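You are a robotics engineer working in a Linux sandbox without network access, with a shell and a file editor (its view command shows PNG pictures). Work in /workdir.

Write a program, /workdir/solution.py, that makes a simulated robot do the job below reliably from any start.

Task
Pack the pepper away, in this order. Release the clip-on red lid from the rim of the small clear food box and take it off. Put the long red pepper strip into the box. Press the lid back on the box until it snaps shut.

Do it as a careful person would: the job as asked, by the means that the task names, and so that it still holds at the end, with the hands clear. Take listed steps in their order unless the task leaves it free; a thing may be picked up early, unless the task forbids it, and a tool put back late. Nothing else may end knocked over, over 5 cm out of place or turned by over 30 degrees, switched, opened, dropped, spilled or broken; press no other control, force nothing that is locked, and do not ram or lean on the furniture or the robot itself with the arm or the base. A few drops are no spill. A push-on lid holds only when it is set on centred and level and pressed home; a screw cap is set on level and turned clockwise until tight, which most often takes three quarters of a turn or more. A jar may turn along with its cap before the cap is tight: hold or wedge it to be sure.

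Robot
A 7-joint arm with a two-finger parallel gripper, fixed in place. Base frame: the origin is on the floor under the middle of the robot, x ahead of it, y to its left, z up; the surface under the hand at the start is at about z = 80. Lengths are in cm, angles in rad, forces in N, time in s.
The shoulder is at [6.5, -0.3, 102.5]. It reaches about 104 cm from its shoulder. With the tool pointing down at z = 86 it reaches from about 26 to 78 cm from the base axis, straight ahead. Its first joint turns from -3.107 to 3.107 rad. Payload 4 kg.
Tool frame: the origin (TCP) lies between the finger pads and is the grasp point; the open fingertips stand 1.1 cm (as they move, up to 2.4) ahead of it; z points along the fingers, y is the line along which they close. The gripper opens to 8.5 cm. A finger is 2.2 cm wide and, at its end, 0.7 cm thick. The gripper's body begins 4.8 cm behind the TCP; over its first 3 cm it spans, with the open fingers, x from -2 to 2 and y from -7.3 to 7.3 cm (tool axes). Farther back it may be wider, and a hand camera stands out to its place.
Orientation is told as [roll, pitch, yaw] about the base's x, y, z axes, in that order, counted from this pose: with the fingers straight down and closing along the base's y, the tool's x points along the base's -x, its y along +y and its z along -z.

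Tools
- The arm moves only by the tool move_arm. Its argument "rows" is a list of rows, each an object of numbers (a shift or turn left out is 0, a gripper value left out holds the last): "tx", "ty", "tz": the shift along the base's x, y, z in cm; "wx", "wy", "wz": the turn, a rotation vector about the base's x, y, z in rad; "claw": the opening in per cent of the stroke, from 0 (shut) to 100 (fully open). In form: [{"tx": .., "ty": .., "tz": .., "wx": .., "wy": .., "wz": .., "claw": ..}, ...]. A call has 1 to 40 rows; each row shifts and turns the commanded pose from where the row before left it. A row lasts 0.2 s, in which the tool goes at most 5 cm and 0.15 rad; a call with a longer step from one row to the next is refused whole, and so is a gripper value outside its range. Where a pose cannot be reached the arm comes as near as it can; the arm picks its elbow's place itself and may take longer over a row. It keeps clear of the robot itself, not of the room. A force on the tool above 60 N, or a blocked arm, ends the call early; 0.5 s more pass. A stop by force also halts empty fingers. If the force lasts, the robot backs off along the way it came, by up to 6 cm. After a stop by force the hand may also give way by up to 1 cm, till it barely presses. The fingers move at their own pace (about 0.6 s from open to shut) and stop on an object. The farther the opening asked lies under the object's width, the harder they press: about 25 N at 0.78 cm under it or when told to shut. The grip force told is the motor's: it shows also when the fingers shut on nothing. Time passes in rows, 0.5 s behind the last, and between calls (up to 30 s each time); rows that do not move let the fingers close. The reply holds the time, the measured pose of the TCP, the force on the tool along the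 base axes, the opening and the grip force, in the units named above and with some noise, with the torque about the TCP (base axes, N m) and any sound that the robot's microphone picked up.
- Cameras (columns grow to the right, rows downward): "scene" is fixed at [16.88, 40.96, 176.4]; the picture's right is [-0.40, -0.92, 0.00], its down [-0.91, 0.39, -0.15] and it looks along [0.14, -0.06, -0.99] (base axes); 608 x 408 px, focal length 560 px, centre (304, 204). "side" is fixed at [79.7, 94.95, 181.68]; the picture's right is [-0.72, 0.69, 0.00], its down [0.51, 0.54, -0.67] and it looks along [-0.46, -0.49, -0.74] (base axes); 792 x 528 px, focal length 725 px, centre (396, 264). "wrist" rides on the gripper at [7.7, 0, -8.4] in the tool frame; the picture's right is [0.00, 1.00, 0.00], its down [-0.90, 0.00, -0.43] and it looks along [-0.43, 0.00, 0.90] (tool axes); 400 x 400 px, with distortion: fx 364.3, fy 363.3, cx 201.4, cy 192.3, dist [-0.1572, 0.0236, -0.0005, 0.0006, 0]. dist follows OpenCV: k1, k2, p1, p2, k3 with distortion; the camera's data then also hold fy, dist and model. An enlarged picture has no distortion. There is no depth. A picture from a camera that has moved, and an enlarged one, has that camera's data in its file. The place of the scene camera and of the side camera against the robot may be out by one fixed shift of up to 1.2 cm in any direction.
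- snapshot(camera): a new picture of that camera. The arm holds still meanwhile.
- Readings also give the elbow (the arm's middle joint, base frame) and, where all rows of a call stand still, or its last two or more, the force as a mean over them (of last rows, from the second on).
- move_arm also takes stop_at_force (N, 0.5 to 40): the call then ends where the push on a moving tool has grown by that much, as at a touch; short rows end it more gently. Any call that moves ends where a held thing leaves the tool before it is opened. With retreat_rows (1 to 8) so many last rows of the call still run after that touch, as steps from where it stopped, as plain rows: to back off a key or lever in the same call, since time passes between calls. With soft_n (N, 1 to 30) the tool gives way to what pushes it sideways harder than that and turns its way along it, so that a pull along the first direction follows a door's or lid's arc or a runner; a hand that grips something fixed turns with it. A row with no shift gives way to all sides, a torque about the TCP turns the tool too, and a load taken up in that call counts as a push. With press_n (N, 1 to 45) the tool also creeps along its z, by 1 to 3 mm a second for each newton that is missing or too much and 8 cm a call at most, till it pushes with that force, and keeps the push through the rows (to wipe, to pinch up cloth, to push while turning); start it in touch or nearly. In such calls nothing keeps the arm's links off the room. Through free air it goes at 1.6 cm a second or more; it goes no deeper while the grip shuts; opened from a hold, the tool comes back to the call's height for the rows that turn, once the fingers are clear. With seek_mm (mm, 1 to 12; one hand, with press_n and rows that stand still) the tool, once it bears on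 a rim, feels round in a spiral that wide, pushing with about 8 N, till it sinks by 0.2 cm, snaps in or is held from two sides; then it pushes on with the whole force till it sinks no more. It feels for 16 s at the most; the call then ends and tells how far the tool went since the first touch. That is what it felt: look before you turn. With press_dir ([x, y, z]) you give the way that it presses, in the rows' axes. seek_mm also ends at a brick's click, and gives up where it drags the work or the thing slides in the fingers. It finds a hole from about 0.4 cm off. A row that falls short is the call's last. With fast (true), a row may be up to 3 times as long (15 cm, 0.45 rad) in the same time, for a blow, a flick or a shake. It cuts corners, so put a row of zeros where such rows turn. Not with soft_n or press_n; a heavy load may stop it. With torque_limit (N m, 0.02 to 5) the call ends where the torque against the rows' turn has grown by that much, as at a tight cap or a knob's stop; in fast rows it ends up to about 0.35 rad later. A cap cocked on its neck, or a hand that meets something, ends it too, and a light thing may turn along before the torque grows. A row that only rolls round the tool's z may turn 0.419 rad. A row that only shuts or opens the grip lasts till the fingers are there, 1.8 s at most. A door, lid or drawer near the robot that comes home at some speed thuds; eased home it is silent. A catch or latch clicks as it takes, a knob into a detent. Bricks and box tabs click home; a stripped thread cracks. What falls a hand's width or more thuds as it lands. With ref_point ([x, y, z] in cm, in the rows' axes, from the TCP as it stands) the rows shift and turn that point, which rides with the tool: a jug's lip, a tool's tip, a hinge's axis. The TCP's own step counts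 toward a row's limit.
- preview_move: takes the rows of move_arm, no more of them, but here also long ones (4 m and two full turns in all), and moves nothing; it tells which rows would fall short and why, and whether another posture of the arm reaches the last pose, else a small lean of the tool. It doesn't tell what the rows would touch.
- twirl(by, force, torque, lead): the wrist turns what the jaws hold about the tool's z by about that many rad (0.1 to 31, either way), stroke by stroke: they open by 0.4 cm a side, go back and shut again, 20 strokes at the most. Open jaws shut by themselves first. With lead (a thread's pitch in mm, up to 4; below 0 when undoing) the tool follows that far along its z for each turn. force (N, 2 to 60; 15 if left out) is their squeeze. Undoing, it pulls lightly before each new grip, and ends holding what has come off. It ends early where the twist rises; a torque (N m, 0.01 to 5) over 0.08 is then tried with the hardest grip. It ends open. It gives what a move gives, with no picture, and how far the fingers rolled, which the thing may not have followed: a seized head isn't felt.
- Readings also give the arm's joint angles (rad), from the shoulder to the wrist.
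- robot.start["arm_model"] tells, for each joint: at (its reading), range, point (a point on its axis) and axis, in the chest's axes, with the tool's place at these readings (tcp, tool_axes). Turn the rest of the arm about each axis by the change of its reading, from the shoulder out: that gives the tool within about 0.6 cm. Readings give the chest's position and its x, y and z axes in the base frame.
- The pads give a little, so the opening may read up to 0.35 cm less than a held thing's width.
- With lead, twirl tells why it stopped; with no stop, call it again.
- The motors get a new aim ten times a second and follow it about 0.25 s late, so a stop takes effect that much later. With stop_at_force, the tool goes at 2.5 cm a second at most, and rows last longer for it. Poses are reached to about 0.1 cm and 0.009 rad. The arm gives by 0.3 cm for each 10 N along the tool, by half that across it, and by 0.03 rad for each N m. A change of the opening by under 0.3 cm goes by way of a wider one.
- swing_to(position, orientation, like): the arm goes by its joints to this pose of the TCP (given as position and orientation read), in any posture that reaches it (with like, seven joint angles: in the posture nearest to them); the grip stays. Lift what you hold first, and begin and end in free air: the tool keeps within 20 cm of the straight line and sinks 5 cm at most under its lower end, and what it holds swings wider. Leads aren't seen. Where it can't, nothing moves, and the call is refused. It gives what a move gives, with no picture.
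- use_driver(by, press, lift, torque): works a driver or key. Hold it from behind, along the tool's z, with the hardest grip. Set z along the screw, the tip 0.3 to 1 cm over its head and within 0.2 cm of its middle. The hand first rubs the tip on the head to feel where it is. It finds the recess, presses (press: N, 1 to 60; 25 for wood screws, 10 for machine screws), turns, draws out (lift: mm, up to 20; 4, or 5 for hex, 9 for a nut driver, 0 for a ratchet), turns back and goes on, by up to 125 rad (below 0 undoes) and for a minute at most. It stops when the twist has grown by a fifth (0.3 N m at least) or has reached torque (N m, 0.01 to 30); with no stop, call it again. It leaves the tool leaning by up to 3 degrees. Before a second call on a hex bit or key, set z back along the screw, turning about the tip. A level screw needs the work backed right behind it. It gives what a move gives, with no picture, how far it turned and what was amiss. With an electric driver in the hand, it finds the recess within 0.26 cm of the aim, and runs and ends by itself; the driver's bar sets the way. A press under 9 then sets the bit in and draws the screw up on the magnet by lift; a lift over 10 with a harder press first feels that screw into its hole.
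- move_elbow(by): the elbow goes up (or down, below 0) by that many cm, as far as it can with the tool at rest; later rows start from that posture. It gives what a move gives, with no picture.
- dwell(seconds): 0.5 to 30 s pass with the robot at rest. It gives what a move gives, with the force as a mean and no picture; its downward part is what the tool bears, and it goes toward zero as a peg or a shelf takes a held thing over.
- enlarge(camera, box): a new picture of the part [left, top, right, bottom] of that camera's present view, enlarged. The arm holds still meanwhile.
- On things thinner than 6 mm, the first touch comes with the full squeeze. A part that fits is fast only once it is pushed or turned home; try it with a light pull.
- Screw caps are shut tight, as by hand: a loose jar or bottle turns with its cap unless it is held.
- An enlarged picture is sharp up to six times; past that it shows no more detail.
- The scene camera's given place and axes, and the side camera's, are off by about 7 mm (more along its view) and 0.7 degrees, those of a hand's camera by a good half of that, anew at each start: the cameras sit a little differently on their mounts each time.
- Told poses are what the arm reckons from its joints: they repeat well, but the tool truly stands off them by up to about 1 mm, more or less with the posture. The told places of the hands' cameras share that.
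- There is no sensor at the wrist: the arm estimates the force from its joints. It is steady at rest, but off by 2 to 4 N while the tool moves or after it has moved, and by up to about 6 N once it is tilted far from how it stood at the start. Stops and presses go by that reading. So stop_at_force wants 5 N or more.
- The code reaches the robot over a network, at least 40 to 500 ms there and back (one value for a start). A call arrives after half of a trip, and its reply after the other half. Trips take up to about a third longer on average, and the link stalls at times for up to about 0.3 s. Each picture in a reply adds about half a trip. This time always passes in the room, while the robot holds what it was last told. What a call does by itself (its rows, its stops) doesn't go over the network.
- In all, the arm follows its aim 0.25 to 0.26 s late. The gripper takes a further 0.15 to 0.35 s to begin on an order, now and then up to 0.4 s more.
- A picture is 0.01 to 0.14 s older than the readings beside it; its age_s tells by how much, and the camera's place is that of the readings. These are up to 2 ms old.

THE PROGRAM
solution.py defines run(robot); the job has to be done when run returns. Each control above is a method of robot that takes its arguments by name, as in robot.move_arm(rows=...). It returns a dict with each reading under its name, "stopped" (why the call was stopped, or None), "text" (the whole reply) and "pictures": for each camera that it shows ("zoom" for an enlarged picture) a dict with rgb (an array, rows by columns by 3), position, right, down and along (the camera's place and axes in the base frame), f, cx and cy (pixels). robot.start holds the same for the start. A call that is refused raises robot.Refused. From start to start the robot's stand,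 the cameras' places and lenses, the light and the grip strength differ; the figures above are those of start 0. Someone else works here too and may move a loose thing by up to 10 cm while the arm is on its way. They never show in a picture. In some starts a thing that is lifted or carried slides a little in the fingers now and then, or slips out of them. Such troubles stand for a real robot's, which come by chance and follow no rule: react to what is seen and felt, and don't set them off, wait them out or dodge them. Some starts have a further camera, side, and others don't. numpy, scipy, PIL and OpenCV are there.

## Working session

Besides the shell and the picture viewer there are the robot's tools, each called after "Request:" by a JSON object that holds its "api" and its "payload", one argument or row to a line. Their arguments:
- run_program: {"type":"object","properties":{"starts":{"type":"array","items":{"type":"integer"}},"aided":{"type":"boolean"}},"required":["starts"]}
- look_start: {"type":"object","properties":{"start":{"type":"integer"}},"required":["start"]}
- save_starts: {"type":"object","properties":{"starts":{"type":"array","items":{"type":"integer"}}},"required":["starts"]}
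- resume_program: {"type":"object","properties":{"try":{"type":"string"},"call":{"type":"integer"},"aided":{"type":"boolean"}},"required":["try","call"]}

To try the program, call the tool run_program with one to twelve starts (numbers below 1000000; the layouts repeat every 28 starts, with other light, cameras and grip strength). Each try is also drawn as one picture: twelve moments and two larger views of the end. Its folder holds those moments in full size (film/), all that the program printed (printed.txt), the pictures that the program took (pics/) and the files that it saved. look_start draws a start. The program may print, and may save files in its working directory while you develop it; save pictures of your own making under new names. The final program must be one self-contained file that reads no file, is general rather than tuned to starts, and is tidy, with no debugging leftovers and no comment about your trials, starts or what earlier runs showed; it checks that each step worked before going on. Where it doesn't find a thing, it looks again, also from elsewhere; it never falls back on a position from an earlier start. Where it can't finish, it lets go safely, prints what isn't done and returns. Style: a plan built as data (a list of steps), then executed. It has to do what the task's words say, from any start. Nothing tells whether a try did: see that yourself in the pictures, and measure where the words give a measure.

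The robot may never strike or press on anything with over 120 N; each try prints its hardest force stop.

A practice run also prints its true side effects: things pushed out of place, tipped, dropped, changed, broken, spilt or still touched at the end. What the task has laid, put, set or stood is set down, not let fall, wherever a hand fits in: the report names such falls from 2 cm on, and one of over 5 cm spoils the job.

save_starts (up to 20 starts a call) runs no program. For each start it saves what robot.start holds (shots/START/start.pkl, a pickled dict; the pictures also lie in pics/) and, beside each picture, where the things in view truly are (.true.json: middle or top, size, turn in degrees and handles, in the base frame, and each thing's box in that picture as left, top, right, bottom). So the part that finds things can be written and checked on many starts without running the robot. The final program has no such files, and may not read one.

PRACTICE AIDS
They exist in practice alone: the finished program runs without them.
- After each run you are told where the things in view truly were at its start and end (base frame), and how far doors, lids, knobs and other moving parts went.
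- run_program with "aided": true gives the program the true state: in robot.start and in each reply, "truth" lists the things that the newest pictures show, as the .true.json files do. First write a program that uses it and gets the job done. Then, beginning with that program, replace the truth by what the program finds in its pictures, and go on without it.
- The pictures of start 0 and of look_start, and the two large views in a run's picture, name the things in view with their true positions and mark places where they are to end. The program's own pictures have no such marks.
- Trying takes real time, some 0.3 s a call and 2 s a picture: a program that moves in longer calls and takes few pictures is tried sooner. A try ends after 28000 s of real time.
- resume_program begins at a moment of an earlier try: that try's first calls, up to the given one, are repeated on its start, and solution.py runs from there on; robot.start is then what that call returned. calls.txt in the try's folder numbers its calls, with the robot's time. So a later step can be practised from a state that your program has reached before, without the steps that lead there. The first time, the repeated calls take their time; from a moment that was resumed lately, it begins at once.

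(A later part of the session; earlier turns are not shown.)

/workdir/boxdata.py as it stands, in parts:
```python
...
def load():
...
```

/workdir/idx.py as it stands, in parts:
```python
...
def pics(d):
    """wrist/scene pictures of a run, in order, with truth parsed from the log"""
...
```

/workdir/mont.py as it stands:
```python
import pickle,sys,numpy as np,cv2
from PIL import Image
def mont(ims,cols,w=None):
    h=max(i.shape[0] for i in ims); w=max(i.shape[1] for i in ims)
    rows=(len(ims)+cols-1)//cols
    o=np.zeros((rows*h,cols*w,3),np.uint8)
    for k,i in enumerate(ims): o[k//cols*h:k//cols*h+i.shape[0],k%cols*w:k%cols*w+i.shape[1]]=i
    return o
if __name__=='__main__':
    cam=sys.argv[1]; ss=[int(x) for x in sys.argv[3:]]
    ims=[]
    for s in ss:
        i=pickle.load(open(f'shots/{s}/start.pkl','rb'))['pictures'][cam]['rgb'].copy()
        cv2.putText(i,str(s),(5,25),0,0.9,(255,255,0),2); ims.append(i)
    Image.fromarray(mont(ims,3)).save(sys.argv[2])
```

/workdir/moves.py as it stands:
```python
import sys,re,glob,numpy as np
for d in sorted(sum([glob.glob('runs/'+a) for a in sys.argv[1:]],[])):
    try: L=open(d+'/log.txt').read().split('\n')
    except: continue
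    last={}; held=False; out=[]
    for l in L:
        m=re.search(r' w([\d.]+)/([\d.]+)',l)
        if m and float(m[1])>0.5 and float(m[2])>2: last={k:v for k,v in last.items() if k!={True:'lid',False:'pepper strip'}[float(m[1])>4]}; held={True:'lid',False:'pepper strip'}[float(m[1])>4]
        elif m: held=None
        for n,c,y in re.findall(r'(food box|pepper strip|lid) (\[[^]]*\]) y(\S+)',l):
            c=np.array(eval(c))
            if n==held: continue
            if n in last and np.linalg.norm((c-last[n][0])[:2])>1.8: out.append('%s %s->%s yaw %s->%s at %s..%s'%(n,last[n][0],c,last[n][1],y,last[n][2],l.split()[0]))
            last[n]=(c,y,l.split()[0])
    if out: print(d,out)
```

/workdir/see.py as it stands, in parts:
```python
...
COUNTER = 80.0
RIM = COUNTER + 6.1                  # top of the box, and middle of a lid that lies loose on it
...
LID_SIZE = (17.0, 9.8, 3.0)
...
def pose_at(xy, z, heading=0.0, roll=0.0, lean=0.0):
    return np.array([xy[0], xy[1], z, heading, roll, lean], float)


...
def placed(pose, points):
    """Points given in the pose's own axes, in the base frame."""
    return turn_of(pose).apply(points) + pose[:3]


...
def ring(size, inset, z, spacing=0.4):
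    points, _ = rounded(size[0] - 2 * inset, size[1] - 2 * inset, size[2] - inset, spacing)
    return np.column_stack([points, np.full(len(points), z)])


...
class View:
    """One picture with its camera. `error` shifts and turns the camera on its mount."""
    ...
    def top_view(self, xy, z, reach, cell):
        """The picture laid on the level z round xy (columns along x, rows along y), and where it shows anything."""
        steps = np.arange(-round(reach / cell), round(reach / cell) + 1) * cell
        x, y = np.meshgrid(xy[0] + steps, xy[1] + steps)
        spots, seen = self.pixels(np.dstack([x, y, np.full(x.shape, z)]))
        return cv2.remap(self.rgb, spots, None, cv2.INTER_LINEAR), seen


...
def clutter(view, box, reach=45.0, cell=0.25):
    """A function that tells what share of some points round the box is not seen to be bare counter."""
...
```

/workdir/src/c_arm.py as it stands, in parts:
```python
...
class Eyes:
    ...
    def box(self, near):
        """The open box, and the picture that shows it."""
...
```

```bash
cd /workdir && cat mk.sh devtail.py mkfault.py lg.sh; cat fault.py | head -80; ls runs | tail -30
```

```text
#!/bin/bash
cd /workdir
cat src/a_head.py src/b_see.py src/c_arm.py src/d_job.py > prog.py
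cat src/a_head.py src/b_see.py > see.py
cat prog.py "$@" devtail.py > solution.py
python3 -c "import solution"


class _Spy:
    def __init__(s, r):
        s._r = r; s.start = r.start; s.Refused = r.Refused; s.n = 0; s.T = {}
    def __getattr__(s, name):
        f = getattr(s._r, name)
        def g(**kw):
            try:
                r = f(**kw)
            except s.Refused as e:
                print('REFUSED', name, str(e)[:150]); raise
            s.n += 1
            if name in ('snapshot', 'enlarge'):
                o = ['%s %s y%s t%s' % (t['name'], t['centre'], t.get('yaw'), t.get('tilt')) for t in r.get('truth', []) if t['name'] in ('lid', 'food box', 'pepper strip')]
                print('  #%d %s %s' % (s.n, kw.get('camera'), ' | '.join(o)))
            elif name == 'preview_move':
                print('  #%d preview %s' % (s.n, r['text'][:200].replace('\n', ' / ')))
            else:
                ex = [l[:90] for l in r['text'].split('\n') if l.split(':')[0] not in ('clock', 'position', 'orientation', 'force', 'mean force', 'ft_torque', 'grip_width', 'gripper_force', 'joint angles', 'elbow', 'chest position', 'chest axes', "joints allow a turn about the tool's z of")]
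                print('  #%d t=%.0f %s p%s o%s F%s w%s/%s j%s %s %s' % (s.n, r['clock'], 'n%d' % len(kw['rows']) if 'rows' in kw else name, r['position'], np.round(r['orientation'], 2).tolist(), np.round(r['force']).astype(int).tolist(), r['grip_width'], r['gripper_force'], np.round(r['joint angles'], 1).tolist(), ' '.join(ex), 'STOP=' + r['stopped'][:40] if r['stopped'] else ''))
            return r
        return g
def _fmt(v):
    if isinstance(v, np.ndarray): return str(np.round(v, 2).tolist())
    if isinstance(v, tuple): return ' '.join(_fmt(x) for x in v if not isinstance(x, View))
    if isinstance(v, float): return '%.2f' % v
    return str(v)
def _trace(f, name):
    def g(*a, **k):
        r = f(*a, **k); print('    >', name, _fmt(r)); return r
    return g
for _n in ('fit_box', 'fit_lid', 'fit_camera'):
    globals()[_n] = _trace(globals()[_n], _n)
for _n in ('seen_hold', 'free_place', 'pepper_grip'):
    setattr(Job, _n, _trace(getattr(Job, _n), _n))
def _named(step):
    def act(job):
        print('    == ' + step.name); step.act(job)
    return step._replace(act=act, done=_trace(step.done, step.done.__name__))
PLAN = [_named(s) for s in PLAN]
_run = run
def run(robot):
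    import io, contextlib, traceback
    buf = io.StringIO()
    try:
        with contextlib.redirect_stdout(buf):
            _run(_Spy(robot))
    except Exception:
        buf.write(traceback.format_exc())
    open('log.txt', 'w').write(buf.getvalue())
    print('\n'.join(l for l in buf.getvalue().split('\n') if not l.startswith(('  #', '    >', '    ==')))[-600:])
"""mkfault.py '{start: "scenario code"}' -> fault.py (dev only)"""
import sys,pickle,numpy as np
table=eval(sys.argv[1])
keys={}
for k,v in table.items():
    st=pickle.load(open(f'shots/{k}/start.pkl','rb'))
    keys[tuple(np.round(st['pictures']['scene']['position'],1).tolist())]=v
assert len(keys)==len(table)
open('fault.py','w').write('\n\n_TABLE=%r\n'%keys+'''
_F={}
_init0=Job.__init__
def _init(self,robot):
    _F.update(_TABLE.get(tuple(np.round(robot.start['pictures']['scene']['position'],1).tolist()),{}))
    print('FAULT',_F); _init0(self,robot)
Job.__init__=_init
def _before(name,key,fn):
    f0=getattr(Job,name)
    def g(self):
        if key in _F: fn(self,_F.pop(key))
        return f0(self)
    g.__name__=name
    setattr(Job,name,g)
    global PLAN
    PLAN=[s._replace(act=g) if s.act is f0 else s for s in PLAN]
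def _shift(p,d): return compose(p,pose_at(d[:2],0,d[2]))
def _box(self,d): self.box=_shift(self.box,d)
def _putpep(self,d):
    ref={'box':self.box,'lid':self.lid,'pep':pose_at(self.pepper,81,bearing(self.pepper))}[d[0]]
    self.take_pepper(); hand=self.arm.pose()
    self.carry_pepper(pose_at(hand,RIM+7,*hand[3:]),2)
    t=_shift(ref,d[1:4]); t=facing(pose_at(t,RIM+7,t[3]),bearing(t)); t[5]=0.3; t[4]=d[5] if len(d)>5 else 0
    self.carry_pepper(t,3)
    self.arm.go(pose_at(t,d[4] if len(d)>4 else 82.3,*t[3:]),0.4,touch=5)
    self.arm.claw(self.arm.state['grip_width']+0.5); self.rest=None; self.arm.rise(step=2)
    self.box,_=self.eyes.box(self.box)
    self.pepper[:2]=t[:2]; print('INJECTED')
_rel0=Job.release
def _rel(self,back=1.4):
    if back: self.eyes.snap()
    _rel0(self,back)
Job.release=_rel
def _putlid(self,d):
    self.take_lid(self.lid)
    t=_shift(facing(self.box,self.lid[3]),d); self.lift_lid_to(t)
    self.arm.go(self.hand_for(pose_at(t,d[3],t[3])),0.4,touch=5); self.lid=compose(self.arm.pose(),self.hold); self.release()
    raise Trouble('injected')
_before('seat_lid','seatbox',_box)
_before('pack_pepper','packbox',_box)
_before('pack_pepper','putpep',_putpep)
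_before('seat_lid','putlid',_putlid)
''')
#!/bin/bash
# lg.sh run from to : compact log
sed -n "${2:-1},${3:-999}p" runs/$1/log.txt | sed 's/food box/box/; s/pepper strip \[/pep [/; s/the force on the tool changed.*STOP=.*/TOUCH/; s/out of reach, approached as far as the arm can/OOR/; s/; the commanded.*//; s/, /,/g' | cut -c1-${4:-170}


_TABLE={(68.7, 25.4, 203.4): {'putpep': ('lid', 0, -7.3, 0)}, (33.0, 39.2, 170.9): {'putpep': ('box', -16, 0, 1.57)}, (41.8, 7.9, 206.0): {'putpep': ('lid', 3, 1, 1.3)}, (16.9, 41.0, 176.4): {'putpep': ('box', 0, 9.2, 0)}, (12.3, 45.7, 171.8): {'putpep': ('pep', 9.5, 0, 1.5, 82.6, -0.3)}, (50.8, 31.1, 170.1): {'putpep': ('pep', -3, 0, 1.5, 85.5, -0.9)}, (68.1, -3.2, 168.5): {'putpep': ('pep', 0, 0, 1.5, 86, 0.8)}, (26.2, 63.0, 174.7): {'putlid': (-11, 1, 0.1, 86)}, (21.6, 38.0, 176.0): {'putlid': (5, -2, 0.5, 84)}, (5.1, 53.0, 170.4): {'putlid': (0, -5.5, 0, 86)}, (43.7, 21.3, 172.4): {'putlid': (0, 5.8, 0, 86)}, (51.1, 7.1, 173.8): {'putlid': (10, 0, 0, 86)}}

_F={}
_init0=Job.__init__
def _init(self,robot):
    _F.update(_TABLE.get(tuple(np.round(robot.start['pictures']['scene']['position'],1).tolist()),{}))
    print('FAULT',_F); _init0(self,robot)
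Job.__init__=_init
def _before(name,key,fn):
    f0=getattr(Job,name)
    def g(self):
        if key in _F: fn(self,_F.pop(key))
        return f0(self)
    g.__name__=name
    setattr(Job,name,g)
    global PLAN
    PLAN=[s._replace(act=g) if s.act is f0 else s for s in PLAN]
def _shift(p,d): return compose(p,pose_at(d[:2],0,d[2]))
def _box(self,d): self.box=_shift(self.box,d)
def _putpep(self,d):
    ref={'box':self.box,'lid':self.lid,'pep':pose_at(self.pepper,81,bearing(self.pepper))}[d[0]]
    self.take_pepper(); hand=self.arm.pose()
    self.carry_pepper(pose_at(hand,RIM+7,*hand[3:]),2)
    t=_shift(ref,d[1:4]); t=facing(pose_at(t,RIM+7,t[3]),bearing(t)); t[5]=0.3; t[4]=d[5] if len(d)>5 else 0
    self.carry_pepper(t,3)
    self.arm.go(pose_at(t,d[4] if len(d)>4 else 82.3,*t[3:]),0.4,touch=5)
    self.arm.claw(self.arm.state['grip_width']+0.5); self.rest=None; self.arm.rise(step=2)
    self.box,_=self.eyes.box(self.box)
    self.pepper[:2]=t[:2]; print('INJECTED')
_rel0=Job.release
def _rel(self,back=1.4):
    if back: self.eyes.snap()
    _rel0(self,back)
Job.release=_rel
def _putlid(self,d):
    self.take_lid(self.lid)
    t=_shift(facing(self.box,self.lid[3]),d); self.lift_lid_to(t)
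    self.arm.go(self.hand_for(pose_at(t,d[3],t[3])),0.4,touch=5); self.lid=compose(self.arm.pose(),self.hold); self.release()
    raise Trouble('injected')
_before('seat_lid','seatbox',_box)
_before('pack_pepper','packbox',_box)
_before('pack_pepper','putpep',_putpep)
_before('seat_lid','putlid',_putlid)
031_start4
031_start5
031_start6
031_start7
031_start8
031_start9
032_start0
032_start1
032_start10
032_start11
032_start2
032_start3
032_start4
032_start5
032_start6
032_start7
032_start8
032_start9
033_start0
033_start1
033_start10
033_start11
033_start2
033_start3
033_start4
033_start5
033_start6
033_start7
033_start8
033_start9
```

```bash
cd /workdir && cat runs/033_start5/printed.txt | head -40; ./lg.sh 033_start5 1 400 170 | awk 'NR>45' | head -90
```

```text
s now the measured one
Trying to put the pepper strip into the box: stopped in row 4: the held thing left the tool; the commanded pose is now the measured one
Trying to put the pepper strip into the box: the fingers missed the pepper strip
Trying to put the pepper strip into the box: the fingers missed the pepper strip
Trying to put the pepper strip into the box: the fingers missed the pepper strip
Trying to put the pepper strip into the box: the hand cannot reach its place
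Not done: put the pepper strip into the box
Not done: set the lid on the box
Not done: press the lid until it snaps shut

  #31 wrist box [22.5,54.0,83.0] y-45.0 t0 | pep [54.5,48.9,81.2] y-45.0 t1 | lid [22.5,54.0,86.1] y-45.0 t0
  #32 t=62 n12 p[30.14,46.56,86.64] o[-0.0,-0.0,-0.78] F[2,-1,-2] w5.84/0.1 j[1.2,0.7,0.2,1.5,-0.2,1.0,1.4]  
  #33 t=64 n4 p[29.01,47.51,86.69] o[-0.0,-0.0,-0.79] F[0,-1,0] w5.84/0.0 j[1.3,0.7,0.2,1.5,-0.2,1.0,1.4]  
  #34 t=66 n3 p[29.02,47.5,86.7] o[-0.0,-0.0,-0.79] F[1,-1,-1] w5.0/40.4 j[1.3,0.7,0.2,1.5,-0.2,1.0,1.4]  
  #35 wrist box [22.5,54.0,83.0] y-45.0 t0 | pep [54.5,48.9,81.2] y-45.0 t1 | lid [22.5,54.0,86.1] y-45.0 t0
    > seen_hold [9.16,-0.07,-0.51,-0.0,-0.0,0.0]
  #36 t=68 n7 p[29.06,47.52,89.2] o[-0.0,-0.0,-0.79] F[2,-1,-1] w5.0/40.8 j[1.3,0.7,0.2,1.4,-0.2,1.1,1.4]  
  #37 wrist box [22.5,54.0,83.0] y-45.0 t0 | pep [54.5,48.9,81.2] y-45.0 t1 | lid [22.5,54.1,88.6] y-45.0 t0
    > seen_hold [9.24,-0.08,-0.65,-0.0,-0.0,-0.03]
  #38 t=69 n3 p[29.07,47.4,89.05] o[-0.0,0.03,-0.79] F[0,0,-2] w5.0/41.1 j[1.2,0.7,0.2,1.5,-0.2,1.0,1.4]  
  #39 wrist box [22.5,54.0,83.0] y-45.0 t0 | pep [54.5,48.9,81.2] y-45.0 t1 | lid [22.5,53.9,88.7] y-45.0 t2
    > seen_hold [9.28,-0.04,-0.78,-0.0,-0.0,-0.05]
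  #40 t=71 n3 p[29.16,47.44,89.03] o[-0.0,0.04,-0.79] F[1,0,-2] w5.0/40.8 j[1.2,0.7,0.2,1.5,-0.2,1.0,1.4]  
  #41 wrist box [22.5,54.0,83.0] y-45.0 t0 | pep [54.5,48.9,81.2] y-45.0 t1 | lid [22.6,54.0,88.8] y-45.0 t3
    > seen_hold [9.3,-0.07,-0.83,-0.0,-0.0,-0.06]
  #42 t=72 n3 p[29.08,47.43,90.46] o[0.0,0.17,-0.79] F[2,-2,-2] w5.0/41.1 j[1.1,0.6,0.1,1.5,-0.3,1.0,1.5]  
  #43 wrist box [22.5,54.0,83.0] y-45.0 t0 | pep [54.5,48.9,81.2] y-45.0 t1 | lid [22.6,53.9,91.4] y-45.0 t10
    > seen_hold [9.29,-0.08,-0.84,-0.0,-0.0,-0.06]
  #44 t=75 n13 p[38.72,27.27,90.3] o[0.0,0.16,-0.78] F[0,1,-2] w5.0/40.7 j[0.7,0.5,0.2,1.8,-0.3,1.0,2.0]  
  #45 wrist box [22.5,54.0,83.0] y-45.0 t0 | pep [54.5,48.9,81.2] y-45.0 t1 | lid [32.1,33.8,91.2] y-44.0 t9
    > seen_hold [9.33,-0.07,-0.82,-0.0,-0.0,-0.06]
  #46 t=78 n7 p[38.71,27.39,83.41] o[-0.0,0.05,-0.79] F[1,-1,-1] w5.0/40.9 j[0.8,0.6,0.2,1.9,-0.3,0.7,1.9]  
  #47 wrist box [22.5,54.0,83.0] y-45.0 t0 | pep [54.5,48.9,81.2] y-45.0 t1 | lid [32.1,33.9,83.3] y-45.0 t3
    > seen_hold [9.29,-0.07,-0.89,-0.0,-0.0,-0.07]
  #48 t=80 n9 p[38.76,27.24,82.44] o[-0.0,0.04,-0.79] F[2,0,0] w5.0/41.6 j[0.8,0.6,0.2,1.9,-0.3,0.7,1.9] stopped in row 9: TOUCH
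  #49 wrist box [22.5,54.0,83.0] y-45.0 t0 | pep [54.5,48.9,81.2] y-45.0 t1 | lid [32.1,33.8,82.2] y-45.0 t3
  #50 t=82 n3 p[38.75,27.23,82.44] o[0.0,0.05,-0.79] F[1,-1,-1] w5.96/0.1 j[0.8,0.6,0.2,1.9,-0.3,0.7,1.9]  
  #51 t=83 n5 p[39.72,26.28,82.37] o[0.0,0.05,-0.79] F[0,0,0] w5.96/0.0 j[0.8,0.6,0.2,1.9,-0.3,0.7,2.0]  
  #52 t=86 n10 p[39.67,26.28,93.59] o[0.0,0.05,-0.79] F[2,0,-1] w5.96/0.0 j[0.8,0.4,0.3,1.7,-0.2,1.0,1.9]  
  #53 t=88 n7 p[34.44,31.72,97.58] o[-0.0,0.45,-0.78] F[1,-3,-2] w8.52/0.1 j[0.6,0.4,0.1,1.7,-0.5,1.2,2.1]  
  #54 wrist box [22.5,54.0,83.0] y-45.0 t0 | pep [54.5,48.9,81.2] y-45.0 t1 | lid [32.1,33.8,81.8] y-45.0 t0
    > fit_lid [32.18,33.75,81.81,2.36,-0.01,0.0] 1.00
    > lid_is_off True
  #55 t=90 n9 p[24.85,51.7,100.06] o[0.0,0.45,-0.79] F[2,-1,-2] w8.52/0.0 j[1.0,0.5,0.1,1.4,-0.5,1.2,1.6]  
  #56 wrist box [22.5,54.0,83.0] y-45.0 t0 | pep [54.5,48.9,81.2] y-45.0 t1 | lid [32.1,33.8,81.8] y-45.0 t0
    > fit_box [22.65,54.03,86.1,2.35,0.0,0.0] 0.69
    > pepper_is_in False
    == put the pepper strip into the box
  #57 t=96 n22 p[53.2,48.29,95.23] o[-0.0,0.44,-2.33] F[1,-1,-3] w8.52/0.0 j[1.1,0.7,0.6,1.4,-0.6,0.8,0.4]  
  #58 t=98 move_elbow p[53.18,48.3,95.24] o[-0.0,0.44,-2.33] F[0,-1,-1] w8.52/0.1 j[0.8,0.7,0.1,1.3,-0.1,0.7,0.1] OOR: row 1 
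  #59 wrist box [22.5,54.0,83.0] y-45.0 t0 | pep [54.5,48.9,81.2] y-45.0 t1 | lid [32.1,33.8,81.8] y-45.0 t0
    > pepper_grip [55.05,48.31,82.59,2.38,0.0,0.3]
  #60 t=103 n22 p[55.09,48.33,88.6] o[0.0,0.31,-0.76] F[2,-1,-2] w4.16/0.1 j[0.6,1.2,-0.4,0.5,0.1,1.6,1.6]  
  #61 wrist box [22.5,54.0,83.0] y-45.0 t0 | pep [54.5,48.9,81.2] y-45.0 t1 | lid [32.1,33.8,81.8] y-45.0 t0
  #62 t=106 n11 p[55.1,48.32,84.0] o[-0.0,0.3,-0.75] F[1,-1,-1] w4.16/0.0 j[0.6,1.2,-0.4,0.5,0.1,1.5,1.7]  
  #63 t=109 n15 p[55.1,48.29,82.85] o[0.0,0.3,-0.76] F[1,-2,-1] w4.2/0.6 j[0.5,1.2,-0.4,0.6,0.1,1.4,1.7] stopped in row 13: TOUCH
  #64 t=111 n3 p[55.03,48.29,83.18] o[0.0,0.3,-0.76] F[2,0,-2] w4.16/0.0 j[0.5,1.2,-0.4,0.6,0.1,1.4,1.7]  
  #65 t=112 n3 p[55.04,48.29,83.19] o[0.0,0.3,-0.76] F[2,0,-2] w2.88/0.1 j[0.5,1.2,-0.4,0.6,0.1,1.4,1.7]  
  #66 t=113 n3 p[55.04,48.29,83.19] o[0.0,0.3,-0.76] F[2,0,-2] w2.56/0.1 j[0.5,1.2,-0.4,0.6,0.1,1.4,1.7]  
  #67 t=115 n3 p[55.04,48.29,83.19] o[0.0,0.3,-0.76] F[2,0,-2] w2.4/3.7 j[0.5,1.2,-0.4,0.6,0.1,1.4,1.7]  
  #68 t=116 n3 p[55.04,48.28,83.2] o[0.0,0.3,-0.76] F[2,-1,-2] w2.32/14.8 j[0.5,1.2,-0.4,0.6,0.1,1.4,1.7]  
  #69 t=119 n9 p[55.02,48.37,93.04] o[0.0,0.3,-0.76] F[1,0,-2] w2.32/15.0 j[0.6,1.2,-0.4,0.3,0.1,1.7,1.6]  
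  #70 t=121 n8 p[61.8,57.36,93.04] o[0.32,0.28,-0.75] F[0,-1,-1] w2.32/14.3 j[0.7,1.3,-0.3,0.0,-0.0,1.5,1.6]  
  #71 t=128 n27 p[62.25,57.71,83.4] o[0.31,0.29,-0.74] F[3,-1,-2] w2.32/14.5 j[0.7,1.3,0.2,0.3,-0.6,1.3,1.8] stopped in row 27: TOUCH
  #72 t=129 n3 p[62.26,57.71,83.45] o[0.31,0.29,-0.74] F[2,0,-1] w2.8/0.2 j[0.7,1.3,0.2,0.3,-0.6,1.3,1.8]  
  #73 t=132 n9 p[62.08,57.56,91.15] o[0.32,0.29,-0.74] F[2,-1,-1] w2.84/0.0 j[0.7,1.3,0.3,0.0,-0.6,1.5,1.7] OOR: row 6 (row 6: joint 4 at its end (1 is at  
  #74 t=132 n3 p[61.99,57.5,92.39] o[0.32,0.29,-0.74] F[3,-1,-2] w2.84/0.1 j[0.7,1.3,0.3,0.0,-0.6,1.5,1.6] OOR: row 2 (row 2: joint 4 at its end (1 is at  
  #75 t=136 n15 p[24.87,51.74,100.11] o[0.0,0.44,-0.79] F[2,0,-2] w8.52/0.1 j[1.1,0.5,0.2,1.4,-0.6,1.2,1.6]  
  #76 wrist box [22.5,54.0,83.0] y-45.0 t0 | pep [62.3,58.8,81.2] y-48.0 t14 | lid [32.1,33.8,81.8] y-45.0 t0
    > fit_box [22.65,54.02,86.1,2.35,0.0,0.0] 0.68
INJECTED
  #77 t=142 n22 p[59.76,55.12,95.22] o[-0.01,0.45,-2.33] F[2,0,-1] w8.52/0.1 j[1.1,0.9,0.7,0.9,-0.7,1.0,0.3]  
  #78 t=144 move_elbow p[59.76,55.14,95.27] o[-0.01,0.45,-2.33] F[1,0,0] w8.52/0.2 j[1.0,0.9,0.5,0.9,-0.5,1.0,0.2] OOR: row 1 
  #79 wrist box [22.5,54.0,83.0] y-45.0 t0 | pep [62.3,58.8,81.2] y-48.0 t14 | lid [32.1,33.8,81.8] y-45.0 t0
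    > pepper_grip [62.4,57.66,82.49,2.38,-0.3,0.3]
  #80 t=150 n23 p[62.21,57.59,88.4] o[0.32,0.28,-0.68] F[2,0,-2] w4.16/0.0 j[0.7,1.4,0.2,0.0,-0.5,1.5,1.7]  
  #81 wrist box [22.5,54.0,83.0] y-45.0 t0 | pep [62.3,58.8,81.2] y-48.0 t14
  #82 t=153 n10 p[62.52,57.8,84.02] o[0.31,0.29,-0.66] F[0,0,-2] w4.16/0.2 j[0.7,1.4,0.6,0.0,-0.9,1.5,1.8]  
  #83 t=155 n15 p[62.48,57.7,83.5] o[0.31,0.29,-0.66] F[2,-3,-1] w4.16/0.7 j[0.7,1.4,0.7,0.1,-1.0,1.4,1.8] stopped in row 10: TOUCH
  #84 t=156 n3 p[62.49,57.67,83.8] o[0.31,0.29,-0.67] F[1,-1,-2] w4.16/0.1 j[0.7,1.4,0.7,0.2,-1.0,1.4,1.8]  
  #85 t=158 n3 p[62.49,57.67,83.8] o[0.31,0.29,-0.67] F[2,-1,-2] w2.88/0.0 j[0.7,1.4,0.7,0.2,-1.0,1.4,1.8]  
  #86 t=160 n3 p[62.49,57.67,83.8] o[0.31,0.29,-0.67] F[1,0,-2] w2.56/0.0 j[0.7,1.4,0.7,0.2,-1.0,1.4,1.8]  
  #87 t=161 n3 p[62.49,57.67,83.8] o[0.31,0.29,-0.67] F[1,-1,-2] w2.28/0.0 j[0.7,1.4,0.7,0.2,-1.0,1.4,1.8]  
  #88 t=163 n3 p[62.48,57.66,83.85] o[0.31,0.29,-0.67] F[1,0,0] w2.0/0.6 j[0.7,1.4,0.7,0.2,-1.0,1.4,1.8]  
  #89 t=164 n3 p[62.5,57.66,83.97] o[0.31,0.29,-0.67] F[2,-2,2] w1.64/1.2 j[0.7,1.4,0.7,0.2,-1.0,1.4,1.8]  
  #90 t=166 n3 p[62.5,57.71,84.07] o[0.32,0.29,-0.67] F[2,-2,1] w1.24/0.1 j[0.7,1.4,0.7,0.2,-1.0,1.4,1.8]  
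  #91 t=168 n3 p[62.52,57.75,84.12] o[0.32,0.28,-0.67] F[1,-1,2] w0.88/0.7 j[0.7,1.4,0.7,0.2,-1.0,1.4,1.9]  
  #92 t=170 n3 p[62.54,57.74,84.18] o[0.32,0.28,-0.67] F[2,-2,2] w0.72/1.1 j[0.7,1.4,0.7,0.2,-1.0,1.4,1.8]  
  #93 t=172 n3 p[62.54,57.76,84.26] o[0.32,0.29,-0.67] F[2,-1,5] w0.0/4.6 j[0.7,1.4,0.7,0.2,-1.0,1.4,1.8]  
  #94 t=174 n3 p[62.56,57.75,84.29] o[0.32,0.29,-0.67] F[0,0,-1] w4.2/0.0 j[0.7,1.4,0.7,0.2,-1.0,1.4,1.8]  
Trying to put the pepper strip into the box: the fingers missed the pepper strip
  #95 t=176 n7 p[62.39,57.59,87.24] o[0.32,0.29,-0.67] F[2,-1,-1] w4.2/0.0 j[0.7,1.4,0.7,0.0,-1.1,1.5,1.7] OOR: row 3 (row 3: joint 4 at its end (1 is at  
    > surveyed True
    > unclipped True
  #96 t=177 n5 p[62.23,57.47,89.26] o[0.33,0.29,-0.67] F[2,-2,-1] w4.2/0.1 j[0.7,1.3,0.8,0.0,-1.1,1.5,1.7] OOR: row 2 (row 2: joint 4 at its end (1 is at  
  #97 t=181 n15 p[34.44,31.52,96.31] o[-0.0,0.44,-0.79] F[2,-1,-4] w8.52/0.0 j[1.1,0.5,0.9,1.7,-0.8,1.4,2.4]  
  #98 t=182 move_elbow p[34.45,31.51,96.32] o[-0.0,0.44,-0.79] F[2,-1,-2] w8.52/0.1 j[0.9,0.5,0.6,1.7,-0.7,1.3,2.2] OOR: row 1 
  #99 wrist box [22.5,54.0,83.0] y-45.0 t0 | pep [62.4,59.1,81.2] y-43.0 t26 | lid [32.1,33.8,81.8] y-45.0 t0
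    > fit_lid [32.19,33.76,81.79,2.36,-0.0,0.0] 1.00
    > lid_is_off True
```

View /workdir/start0/pics/000_scene.png

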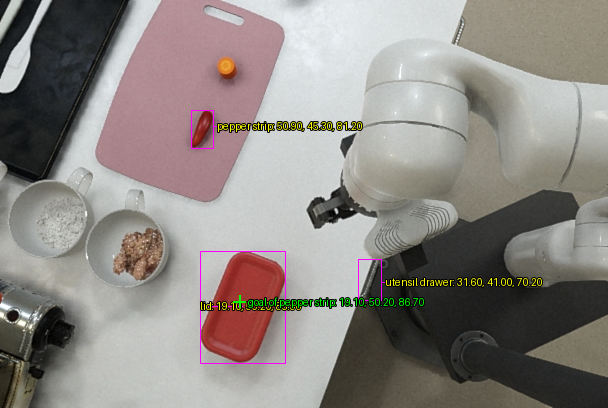

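```bash
cd /workdir && cat idx.py show.py; grep -n -B3 "free_place" runs/033_start1/log.txt | cut -c1-200; ls runs/033_start1 runs/033_start1/pics | head -30; python3 - <<'E'
import json,glob
for s in range(4):
    f=glob.glob(f'shots/{s}/pics/*scene*.true.json')[0]
    d=json.load(open(f))
    print(s,[(t['name'],t.get('centre') or t.get('top'),t.get('size')) for t in (d if isinstance(d,list) else d['things'])])
E
```

```text
import glob,re,json,os,cv2,numpy as np
def pics(d):
    """wrist/scene pictures of a run, in order, with truth parsed from the log"""
    L=[l for l in open(d+'/log.txt') if re.match(r'  #\d+ (wrist|scene|side) ',l)]
    F=[f for f in sorted(glob.glob(d+'/pics/*.png')) if not os.path.basename(f).startswith('000_')]
    out=[]
    for l,f in zip(L,F):
        c=json.load(open(f[:-4]+'.json'))
        for k in('position','right','down','along'): c[k]=np.array(c[k])
        c['rgb']=cv2.imread(f)[:,:,::-1].copy(); c['file']=f; c['n']=int(l.split()[0][1:]); c['cam']=l.split()[1]
        c['T']={m[0]:(np.array(eval(m[1])),float(m[2]),float(m[3])) for m in re.findall(r'(food box|pepper strip|lid) (\[[^]]*\]) y(\S+) t(\S+)',l)}
        out.append(c)
    assert len(L)==len(F),(d,len(L),len(F))
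    return out
import sys,glob
from mont import *
# show.py out cols scale files...
out,cols,sc=sys.argv[1],int(sys.argv[2]),float(sys.argv[3])
ims=[]
for f in sys.argv[4:]:
    i=np.array(Image.open(f).convert('RGB'))
    if sc>10: i=cv2.resize(i,None,fx=sc/i.shape[1],fy=sc/i.shape[1],interpolation=cv2.INTER_AREA if sc<i.shape[1] else cv2.INTER_CUBIC)
    elif sc!=1: i=cv2.resize(i,None,fx=sc,fy=sc,interpolation=cv2.INTER_AREA if sc<1 else cv2.INTER_CUBIC)
    i=np.ascontiguousarray(i); cv2.putText(i,f.split('/')[-1][:-4],(4,14),0,0.5,(0,0,255),1); ims.append(i)
Image.fromarray(mont(ims,cols)).save(out)
39-    == take the lid off
40-  #27 t=53 n10 p[35.22, 41.04, 119.0] o[0.0, 0.44, -0.79] F[-2, 0, -1] w8.53/0.1 j[0.8, 0.5, 0.1, 0.9, -0.5, 1.8, 1.6]  
41-  #28 wrist food box [22.4, 54.1, 83.0] y-45.0 t0 | pepper strip [54.5, 48.9, 81.2] y-45.0 t1 | lid [22.4, 54.1, 86.1] y-45.0 t0
42:    > free_place [34.93, 34.93, 81.8, 2.35, 0.0, -0.0]
--
103-  #75 wrist food box [22.4, 54.0, 83.0] y-45.0 t0 | pepper strip [39.4, 40.5, 80.8] y-49.0 t14 | lid [34.4, 34.3, 81.8] y-46.0 t0
104-  #76 t=142 n21 p[35.11, 40.96, 118.99] o[0.0, 0.44, -0.8] F[-2, 0, -1] w8.53/0.1 j[0.5, 0.5, -0.4, 0.9, -0.3, 1.8, 1.4]  
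105-  #77 wrist food box [22.4, 54.0, 83.0] y-45.0 t0 | pepper strip [39.4, 40.5, 80.8] y-49.0 t14 | lid [34.4, 34.3, 81.8] y-46.0 t0
106:    > free_place [33.08, 62.41, 81.8, 2.34, 0.0, -0.0]
runs/033_start1:
calls.txt
film
film.png
log.txt
pics
printed.txt
solution.py

runs/033_start1/pics:
000_scene.json
000_scene.png
000_side.json
000_side.png
000_wrist.json
000_wrist.png
004_wrist.json
004_wrist.png
006_wrist.json
006_wrist.png
008_wrist.json
008_wrist.png
011_wrist.json
011_wrist.png
013_wrist.json
013_wrist.png
016_wrist.json
016_wrist.png
021_wrist.json
021_wrist.png
0 [('food box', [19.1, 50.2, 83.0], [16.2, 9.0, 6.1]), ('pepper strip', [50.9, 45.3, 81.2], [7.4, 2.5, 1.6]), ('lid', [19.1, 50.2, 85.9], [17.0, 9.8, 1.7]), ('utensil drawer', [31.6, 41.0, 70.2], None)]
1 [('food box', [22.6, 53.7, 83.0], [16.2, 9.0, 6.1]), ('pepper strip', [54.5, 48.9, 81.2], [7.4, 2.5, 1.6]), ('lid', [22.6, 53.7, 85.9], [17.0, 9.8, 1.7])]
2 [('food box', [15.5, 53.7, 83.0], [16.2, 9.0, 6.1]), ('pepper strip', [47.4, 48.8, 81.2], [7.4, 2.5, 1.6]), ('lid', [15.5, 53.7, 85.9], [17.0, 9.8, 1.7]), ('utensil drawer', [28.1, 44.5, 70.2], None)]
3 [('food box', [44.0, 27.0, 83.0], [16.2, 9.0, 6.1]), ('pepper strip', [63.1, 1.0, 81.2], [7.4, 2.5, 1.6]), ('kitchen timer dial', [57.5, -32.5, 84.8], None), ('carrot piece', [63.0, -11.0, 81.8], [3.3, 3.3, 3.0]), ('kitchen timer', [57.5, -32.5, 81.7], [6.2, 6.2, 3.4]), ('chopping board', [68.0, -4.9, 80.2], [37.3, 25.9, 0.4])]
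```

```bash
cd /workdir && cat > t_cl.py <<'E'
import sys,re,glob,cv2,numpy as np
from idx import pics
from see import *
import see
from mont import mont
from PIL import Image
ims=[]
for d in sys.argv[1:]:
    L=open(d+'/log.txt').read()
    m=re.search(r'#(\d+) wrist[^\n]*\n\s+> free_place (\[[^]]*\])',L)
    n=int(m[1]); place=np.array(eval(m[2]))
    c=[p for p in pics(d) if p['n']==n][0]
    v=View(c); b,y,_=c['T']['food box']; box=pose_at(b,RIM,np.radians(y))
    rgb,seen=v.top_view(box,COUNTER,45,0.25)
    f=clutter(v,box)
    steps=np.arange(-180,181)*0.25
    bare=f.__closure__[[i for i,n in enumerate(f.__code__.co_freevars) if n=='bare'][0]].cell_contents
    im=rgb.copy(); im[~bare]=im[~bare]*[1,0.5,1]
    pts=(placed(place,ring(LID_SIZE,0,0))[:,:2]-box[:2]+45)/0.25
    im=np.ascontiguousarray(im.astype(np.uint8))
    for p in pts: cv2.circle(im,tuple(np.int32(p)),1,(0,160,0),-1)
    ims.append(im[::-1])
Image.fromarray(mont(ims,4)).save('t.png')
E
python3 t_cl.py runs/031_start{0,1,2,3,4,5,6,7,8,9,10,11}
```

```text
(no output)
```

View /workdir/t.png

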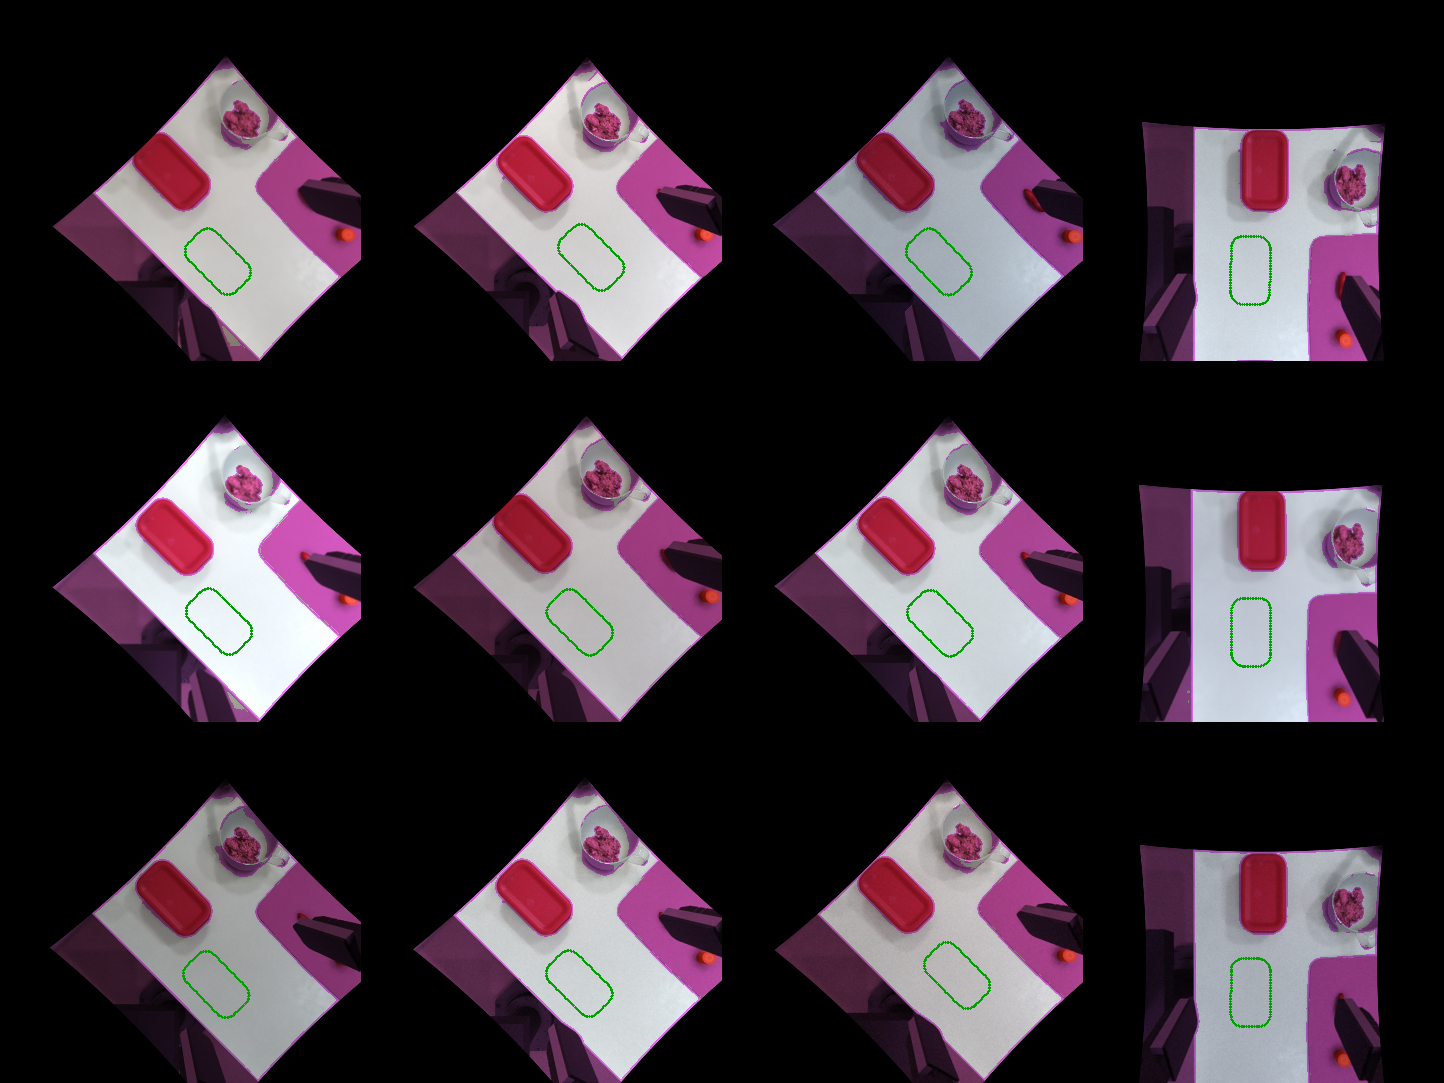

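```bash
cd /workdir && for r in 032_start{5,6,7,8,9,10,11} 033_start{6,8,9,10,11}; do echo "== $r: $(grep -m1 FAULT runs/$r/log.txt)"; awk '/injected/{f=1} f' runs/$r/log.txt | grep -E "fit_lid|Trying|Not done" | uniq | head -7 | cut -c1-130; done; python3 moves.py 'runs/0*' 2>/dev/null | head -12
```

```text
== 032_start5: FAULT {'putlid': (0, 3, 0.2, 82)}
Trying to set the lid on the box: injected
    > fit_lid [18.47, 48.69, 83.82, 2.46, -0.8, -0.01] 0.96
    > fit_lid [18.51, 48.71, 83.94, 2.46, -0.8, -0.01] 0.96
    > fit_lid [39.06, 38.58, 81.79, 2.37, -0.01, 0.0] 1.00
    > fit_lid [39.09, 38.55, 81.81, 2.37, 0.0, 0.0] 1.00
    > fit_lid [22.09, 53.48, 85.99, 2.39, 0.0, -0.0] 1.00
    > fit_lid [22.16, 53.61, 85.87, 2.39, 0.0, -0.0] 1.00
== 032_start6: FAULT {'putlid': (-6, 0, 0, 82)}
Trying to set the lid on the box: injected
    > fit_lid [19.94, 49.63, 86.02, 2.35, -0.0, 0.14] 0.97
    > fit_lid [19.94, 49.64, 85.99, 2.35, 0.0, 0.14] 0.98
    > fit_lid [35.69, 33.58, 81.78, 2.35, -0.0, 0.01] 1.00
    > fit_lid [35.68, 33.61, 81.81, 2.35, -0.01, 0.0] 1.00
    > fit_lid [14.98, 53.54, 85.95, 2.35, -0.0, 0.0] 1.00
    > fit_lid [14.98, 53.61, 85.86, 2.35, -0.01, 0.0] 1.00
== 032_start7: FAULT {'putpep': ('box', -16, 0, 1.57, 3.14)}
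== 032_start8: FAULT {'putlid': (0, 7.5, 0, 86)}
Trying to set the lid on the box: injected
    > fit_lid [12.88, 45.99, 83.78, 2.25, -0.77, -0.01] 0.96
    > fit_lid [12.9, 46.0, 83.86, 2.25, -0.77, -0.01] 0.96
    > fit_lid [34.37, 34.2, 81.8, 2.32, -0.0, -0.0] 1.00
    > fit_lid [34.35, 34.21, 81.84, 2.32, -0.0, 0.0] 1.00
    > fit_lid [18.07, 49.9, 86.02, 2.33, -0.01, -0.0] 1.00
    > fit_lid [18.09, 49.97, 85.88, 2.33, -0.0, -0.0] 1.00
== 032_start9: FAULT {'putlid': (-11, 1, 0.1, 86)}
Trying to set the lid on the box: injected
    > fit_lid [29.84, 46.38, 84.82, 2.43, -0.06, 0.36] 0.97
    > fit_lid [29.84, 46.43, 84.84, 2.43, -0.06, 0.35] 0.97
Trying to take the lid off: something is in the hand's way
    > fit_lid [29.81, 46.4, 84.87, 2.43, -0.06, 0.36] 0.96
    > fit_lid [29.84, 46.39, 84.86, 2.43, -0.06, 0.36] 0.96
Trying to take the lid off: something is in the hand's way
== 032_start10: FAULT {'putlid': (5, -2, 0.5, 84)}
Trying to set the lid on the box: injected
    > fit_lid [15.82, 63.34, 83.61, 2.62, 0.69, -0.01] 0.95
    > fit_lid [15.82, 63.31, 83.68, 2.62, 0.69, -0.01] 0.96
Trying to take the lid off: the hand cannot reach its place
    > fit_lid [15.8, 63.34, 83.68, 2.62, 0.69, -0.01] 0.95
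    > fit_lid [15.81, 63.34, 83.69, 2.62, 0.69, -0.01] 0.96
Trying to take the lid off: the hand cannot reach its place
== 032_start11: FAULT {'putlid': (0, -7.5, 0.1, 86)}
Trying to set the lid on the box: injected
    > fit_lid [51.68, 28.04, 83.73, 1.61, 0.73, -0.0] 0.95
    > fit_lid [51.67, 28.02, 83.79, 1.61, 0.74, -0.0] 0.95
    > fit_lid [43.52, 5.2, 81.76, 1.58, -0.01, 0.0] 1.00
    > fit_lid [43.53, 5.21, 81.78, 1.58, 0.0, 0.01] 1.00
    > fit_lid [43.14, 27.6, 85.97, 1.56, 0.0, 0.01] 1.00
    > fit_lid [43.2, 27.62, 85.89, 1.56, 0.01, 0.01] 1.00
== 033_start6: FAULT {'putlid': (0, -5.5, 0, 86)}
Trying to set the lid on the box: injected
    > fit_lid [19.59, 58.79, 83.95, 2.37, 0.81, -0.0] 0.94
    > fit_lid [19.51, 58.65, 84.01, 2.37, 0.82, -0.0] 0.93
Trying to take the lid off: it did not work
    > fit_lid [19.54, 58.63, 84.03, 2.38, 0.83, 0.0] 0.85
    > fit_lid [19.48, 58.57, 84.04, 2.37, 0.83, -0.0] 0.85
Trying to take the lid off: it did not work
== 033_start8: FAULT {'putlid': (0, 5.8, 0, 86)}
Trying to set the lid on the box: injected
    > fit_lid [13.97, 46.23, 83.96, 2.31, -0.83, -0.01] 0.96
    > fit_lid [14.04, 46.25, 84.05, 2.31, -0.83, -0.01] 0.87
Trying to take the lid off: it did not work
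    > fit_lid [14.04, 46.26, 84.02, 2.31, -0.83, -0.01] 0.87
    > fit_lid [14.06, 46.33, 84.04, 2.31, -0.83, -0.0] 0.87
Trying to take the lid off: it did not work
== 033_start9: FAULT {'putlid': (-11, 1, 0.1, 86)}
Trying to set the lid on the box: injected
    > fit_lid [29.9, 46.07, 84.8, 2.41, -0.07, 0.35] 0.94
    > fit_lid [30.12, 45.66, 84.71, 2.35, -0.02, 0.35] 0.99
Trying to take the lid off: it did not work
    > fit_lid [30.11, 45.66, 84.71, 2.35, -0.02, 0.35] 0.95
    > fit_lid [30.9, 44.96, 84.62, 2.34, -0.0, 0.34] 0.99
Trying to take the lid off: it did not work
== 033_start10: FAULT {'putlid': (5, -2, 0.5, 84)}
Trying to set the lid on the box: injected
    > fit_lid [15.94, 63.35, 83.59, 2.64, 0.69, -0.01] 0.94
Trying to take the lid off: the lid is nowhere to be seen
Not done: take the lid off
Not done: put the pepper strip into the box
Not done: set the lid on the box
Not done: press the lid until it snaps shut
== 033_start11: FAULT {'putlid': (10, 0, 0, 86)}
Trying to set the lid on the box: injected
    > fit_lid [43.81, 37.62, 84.66, 1.56, -0.0, -0.35] 0.95
    > fit_lid [43.88, 40.71, 84.44, 1.56, -0.0, -0.31] 0.99
Trying to take the lid off: it did not work
    > fit_lid [43.88, 40.71, 84.42, 1.56, -0.0, -0.32] 0.96
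    > fit_lid [43.83, 43.87, 84.39, 1.56, -0.0, -0.31] 0.99
Trying to take the lid off: it did not work
```

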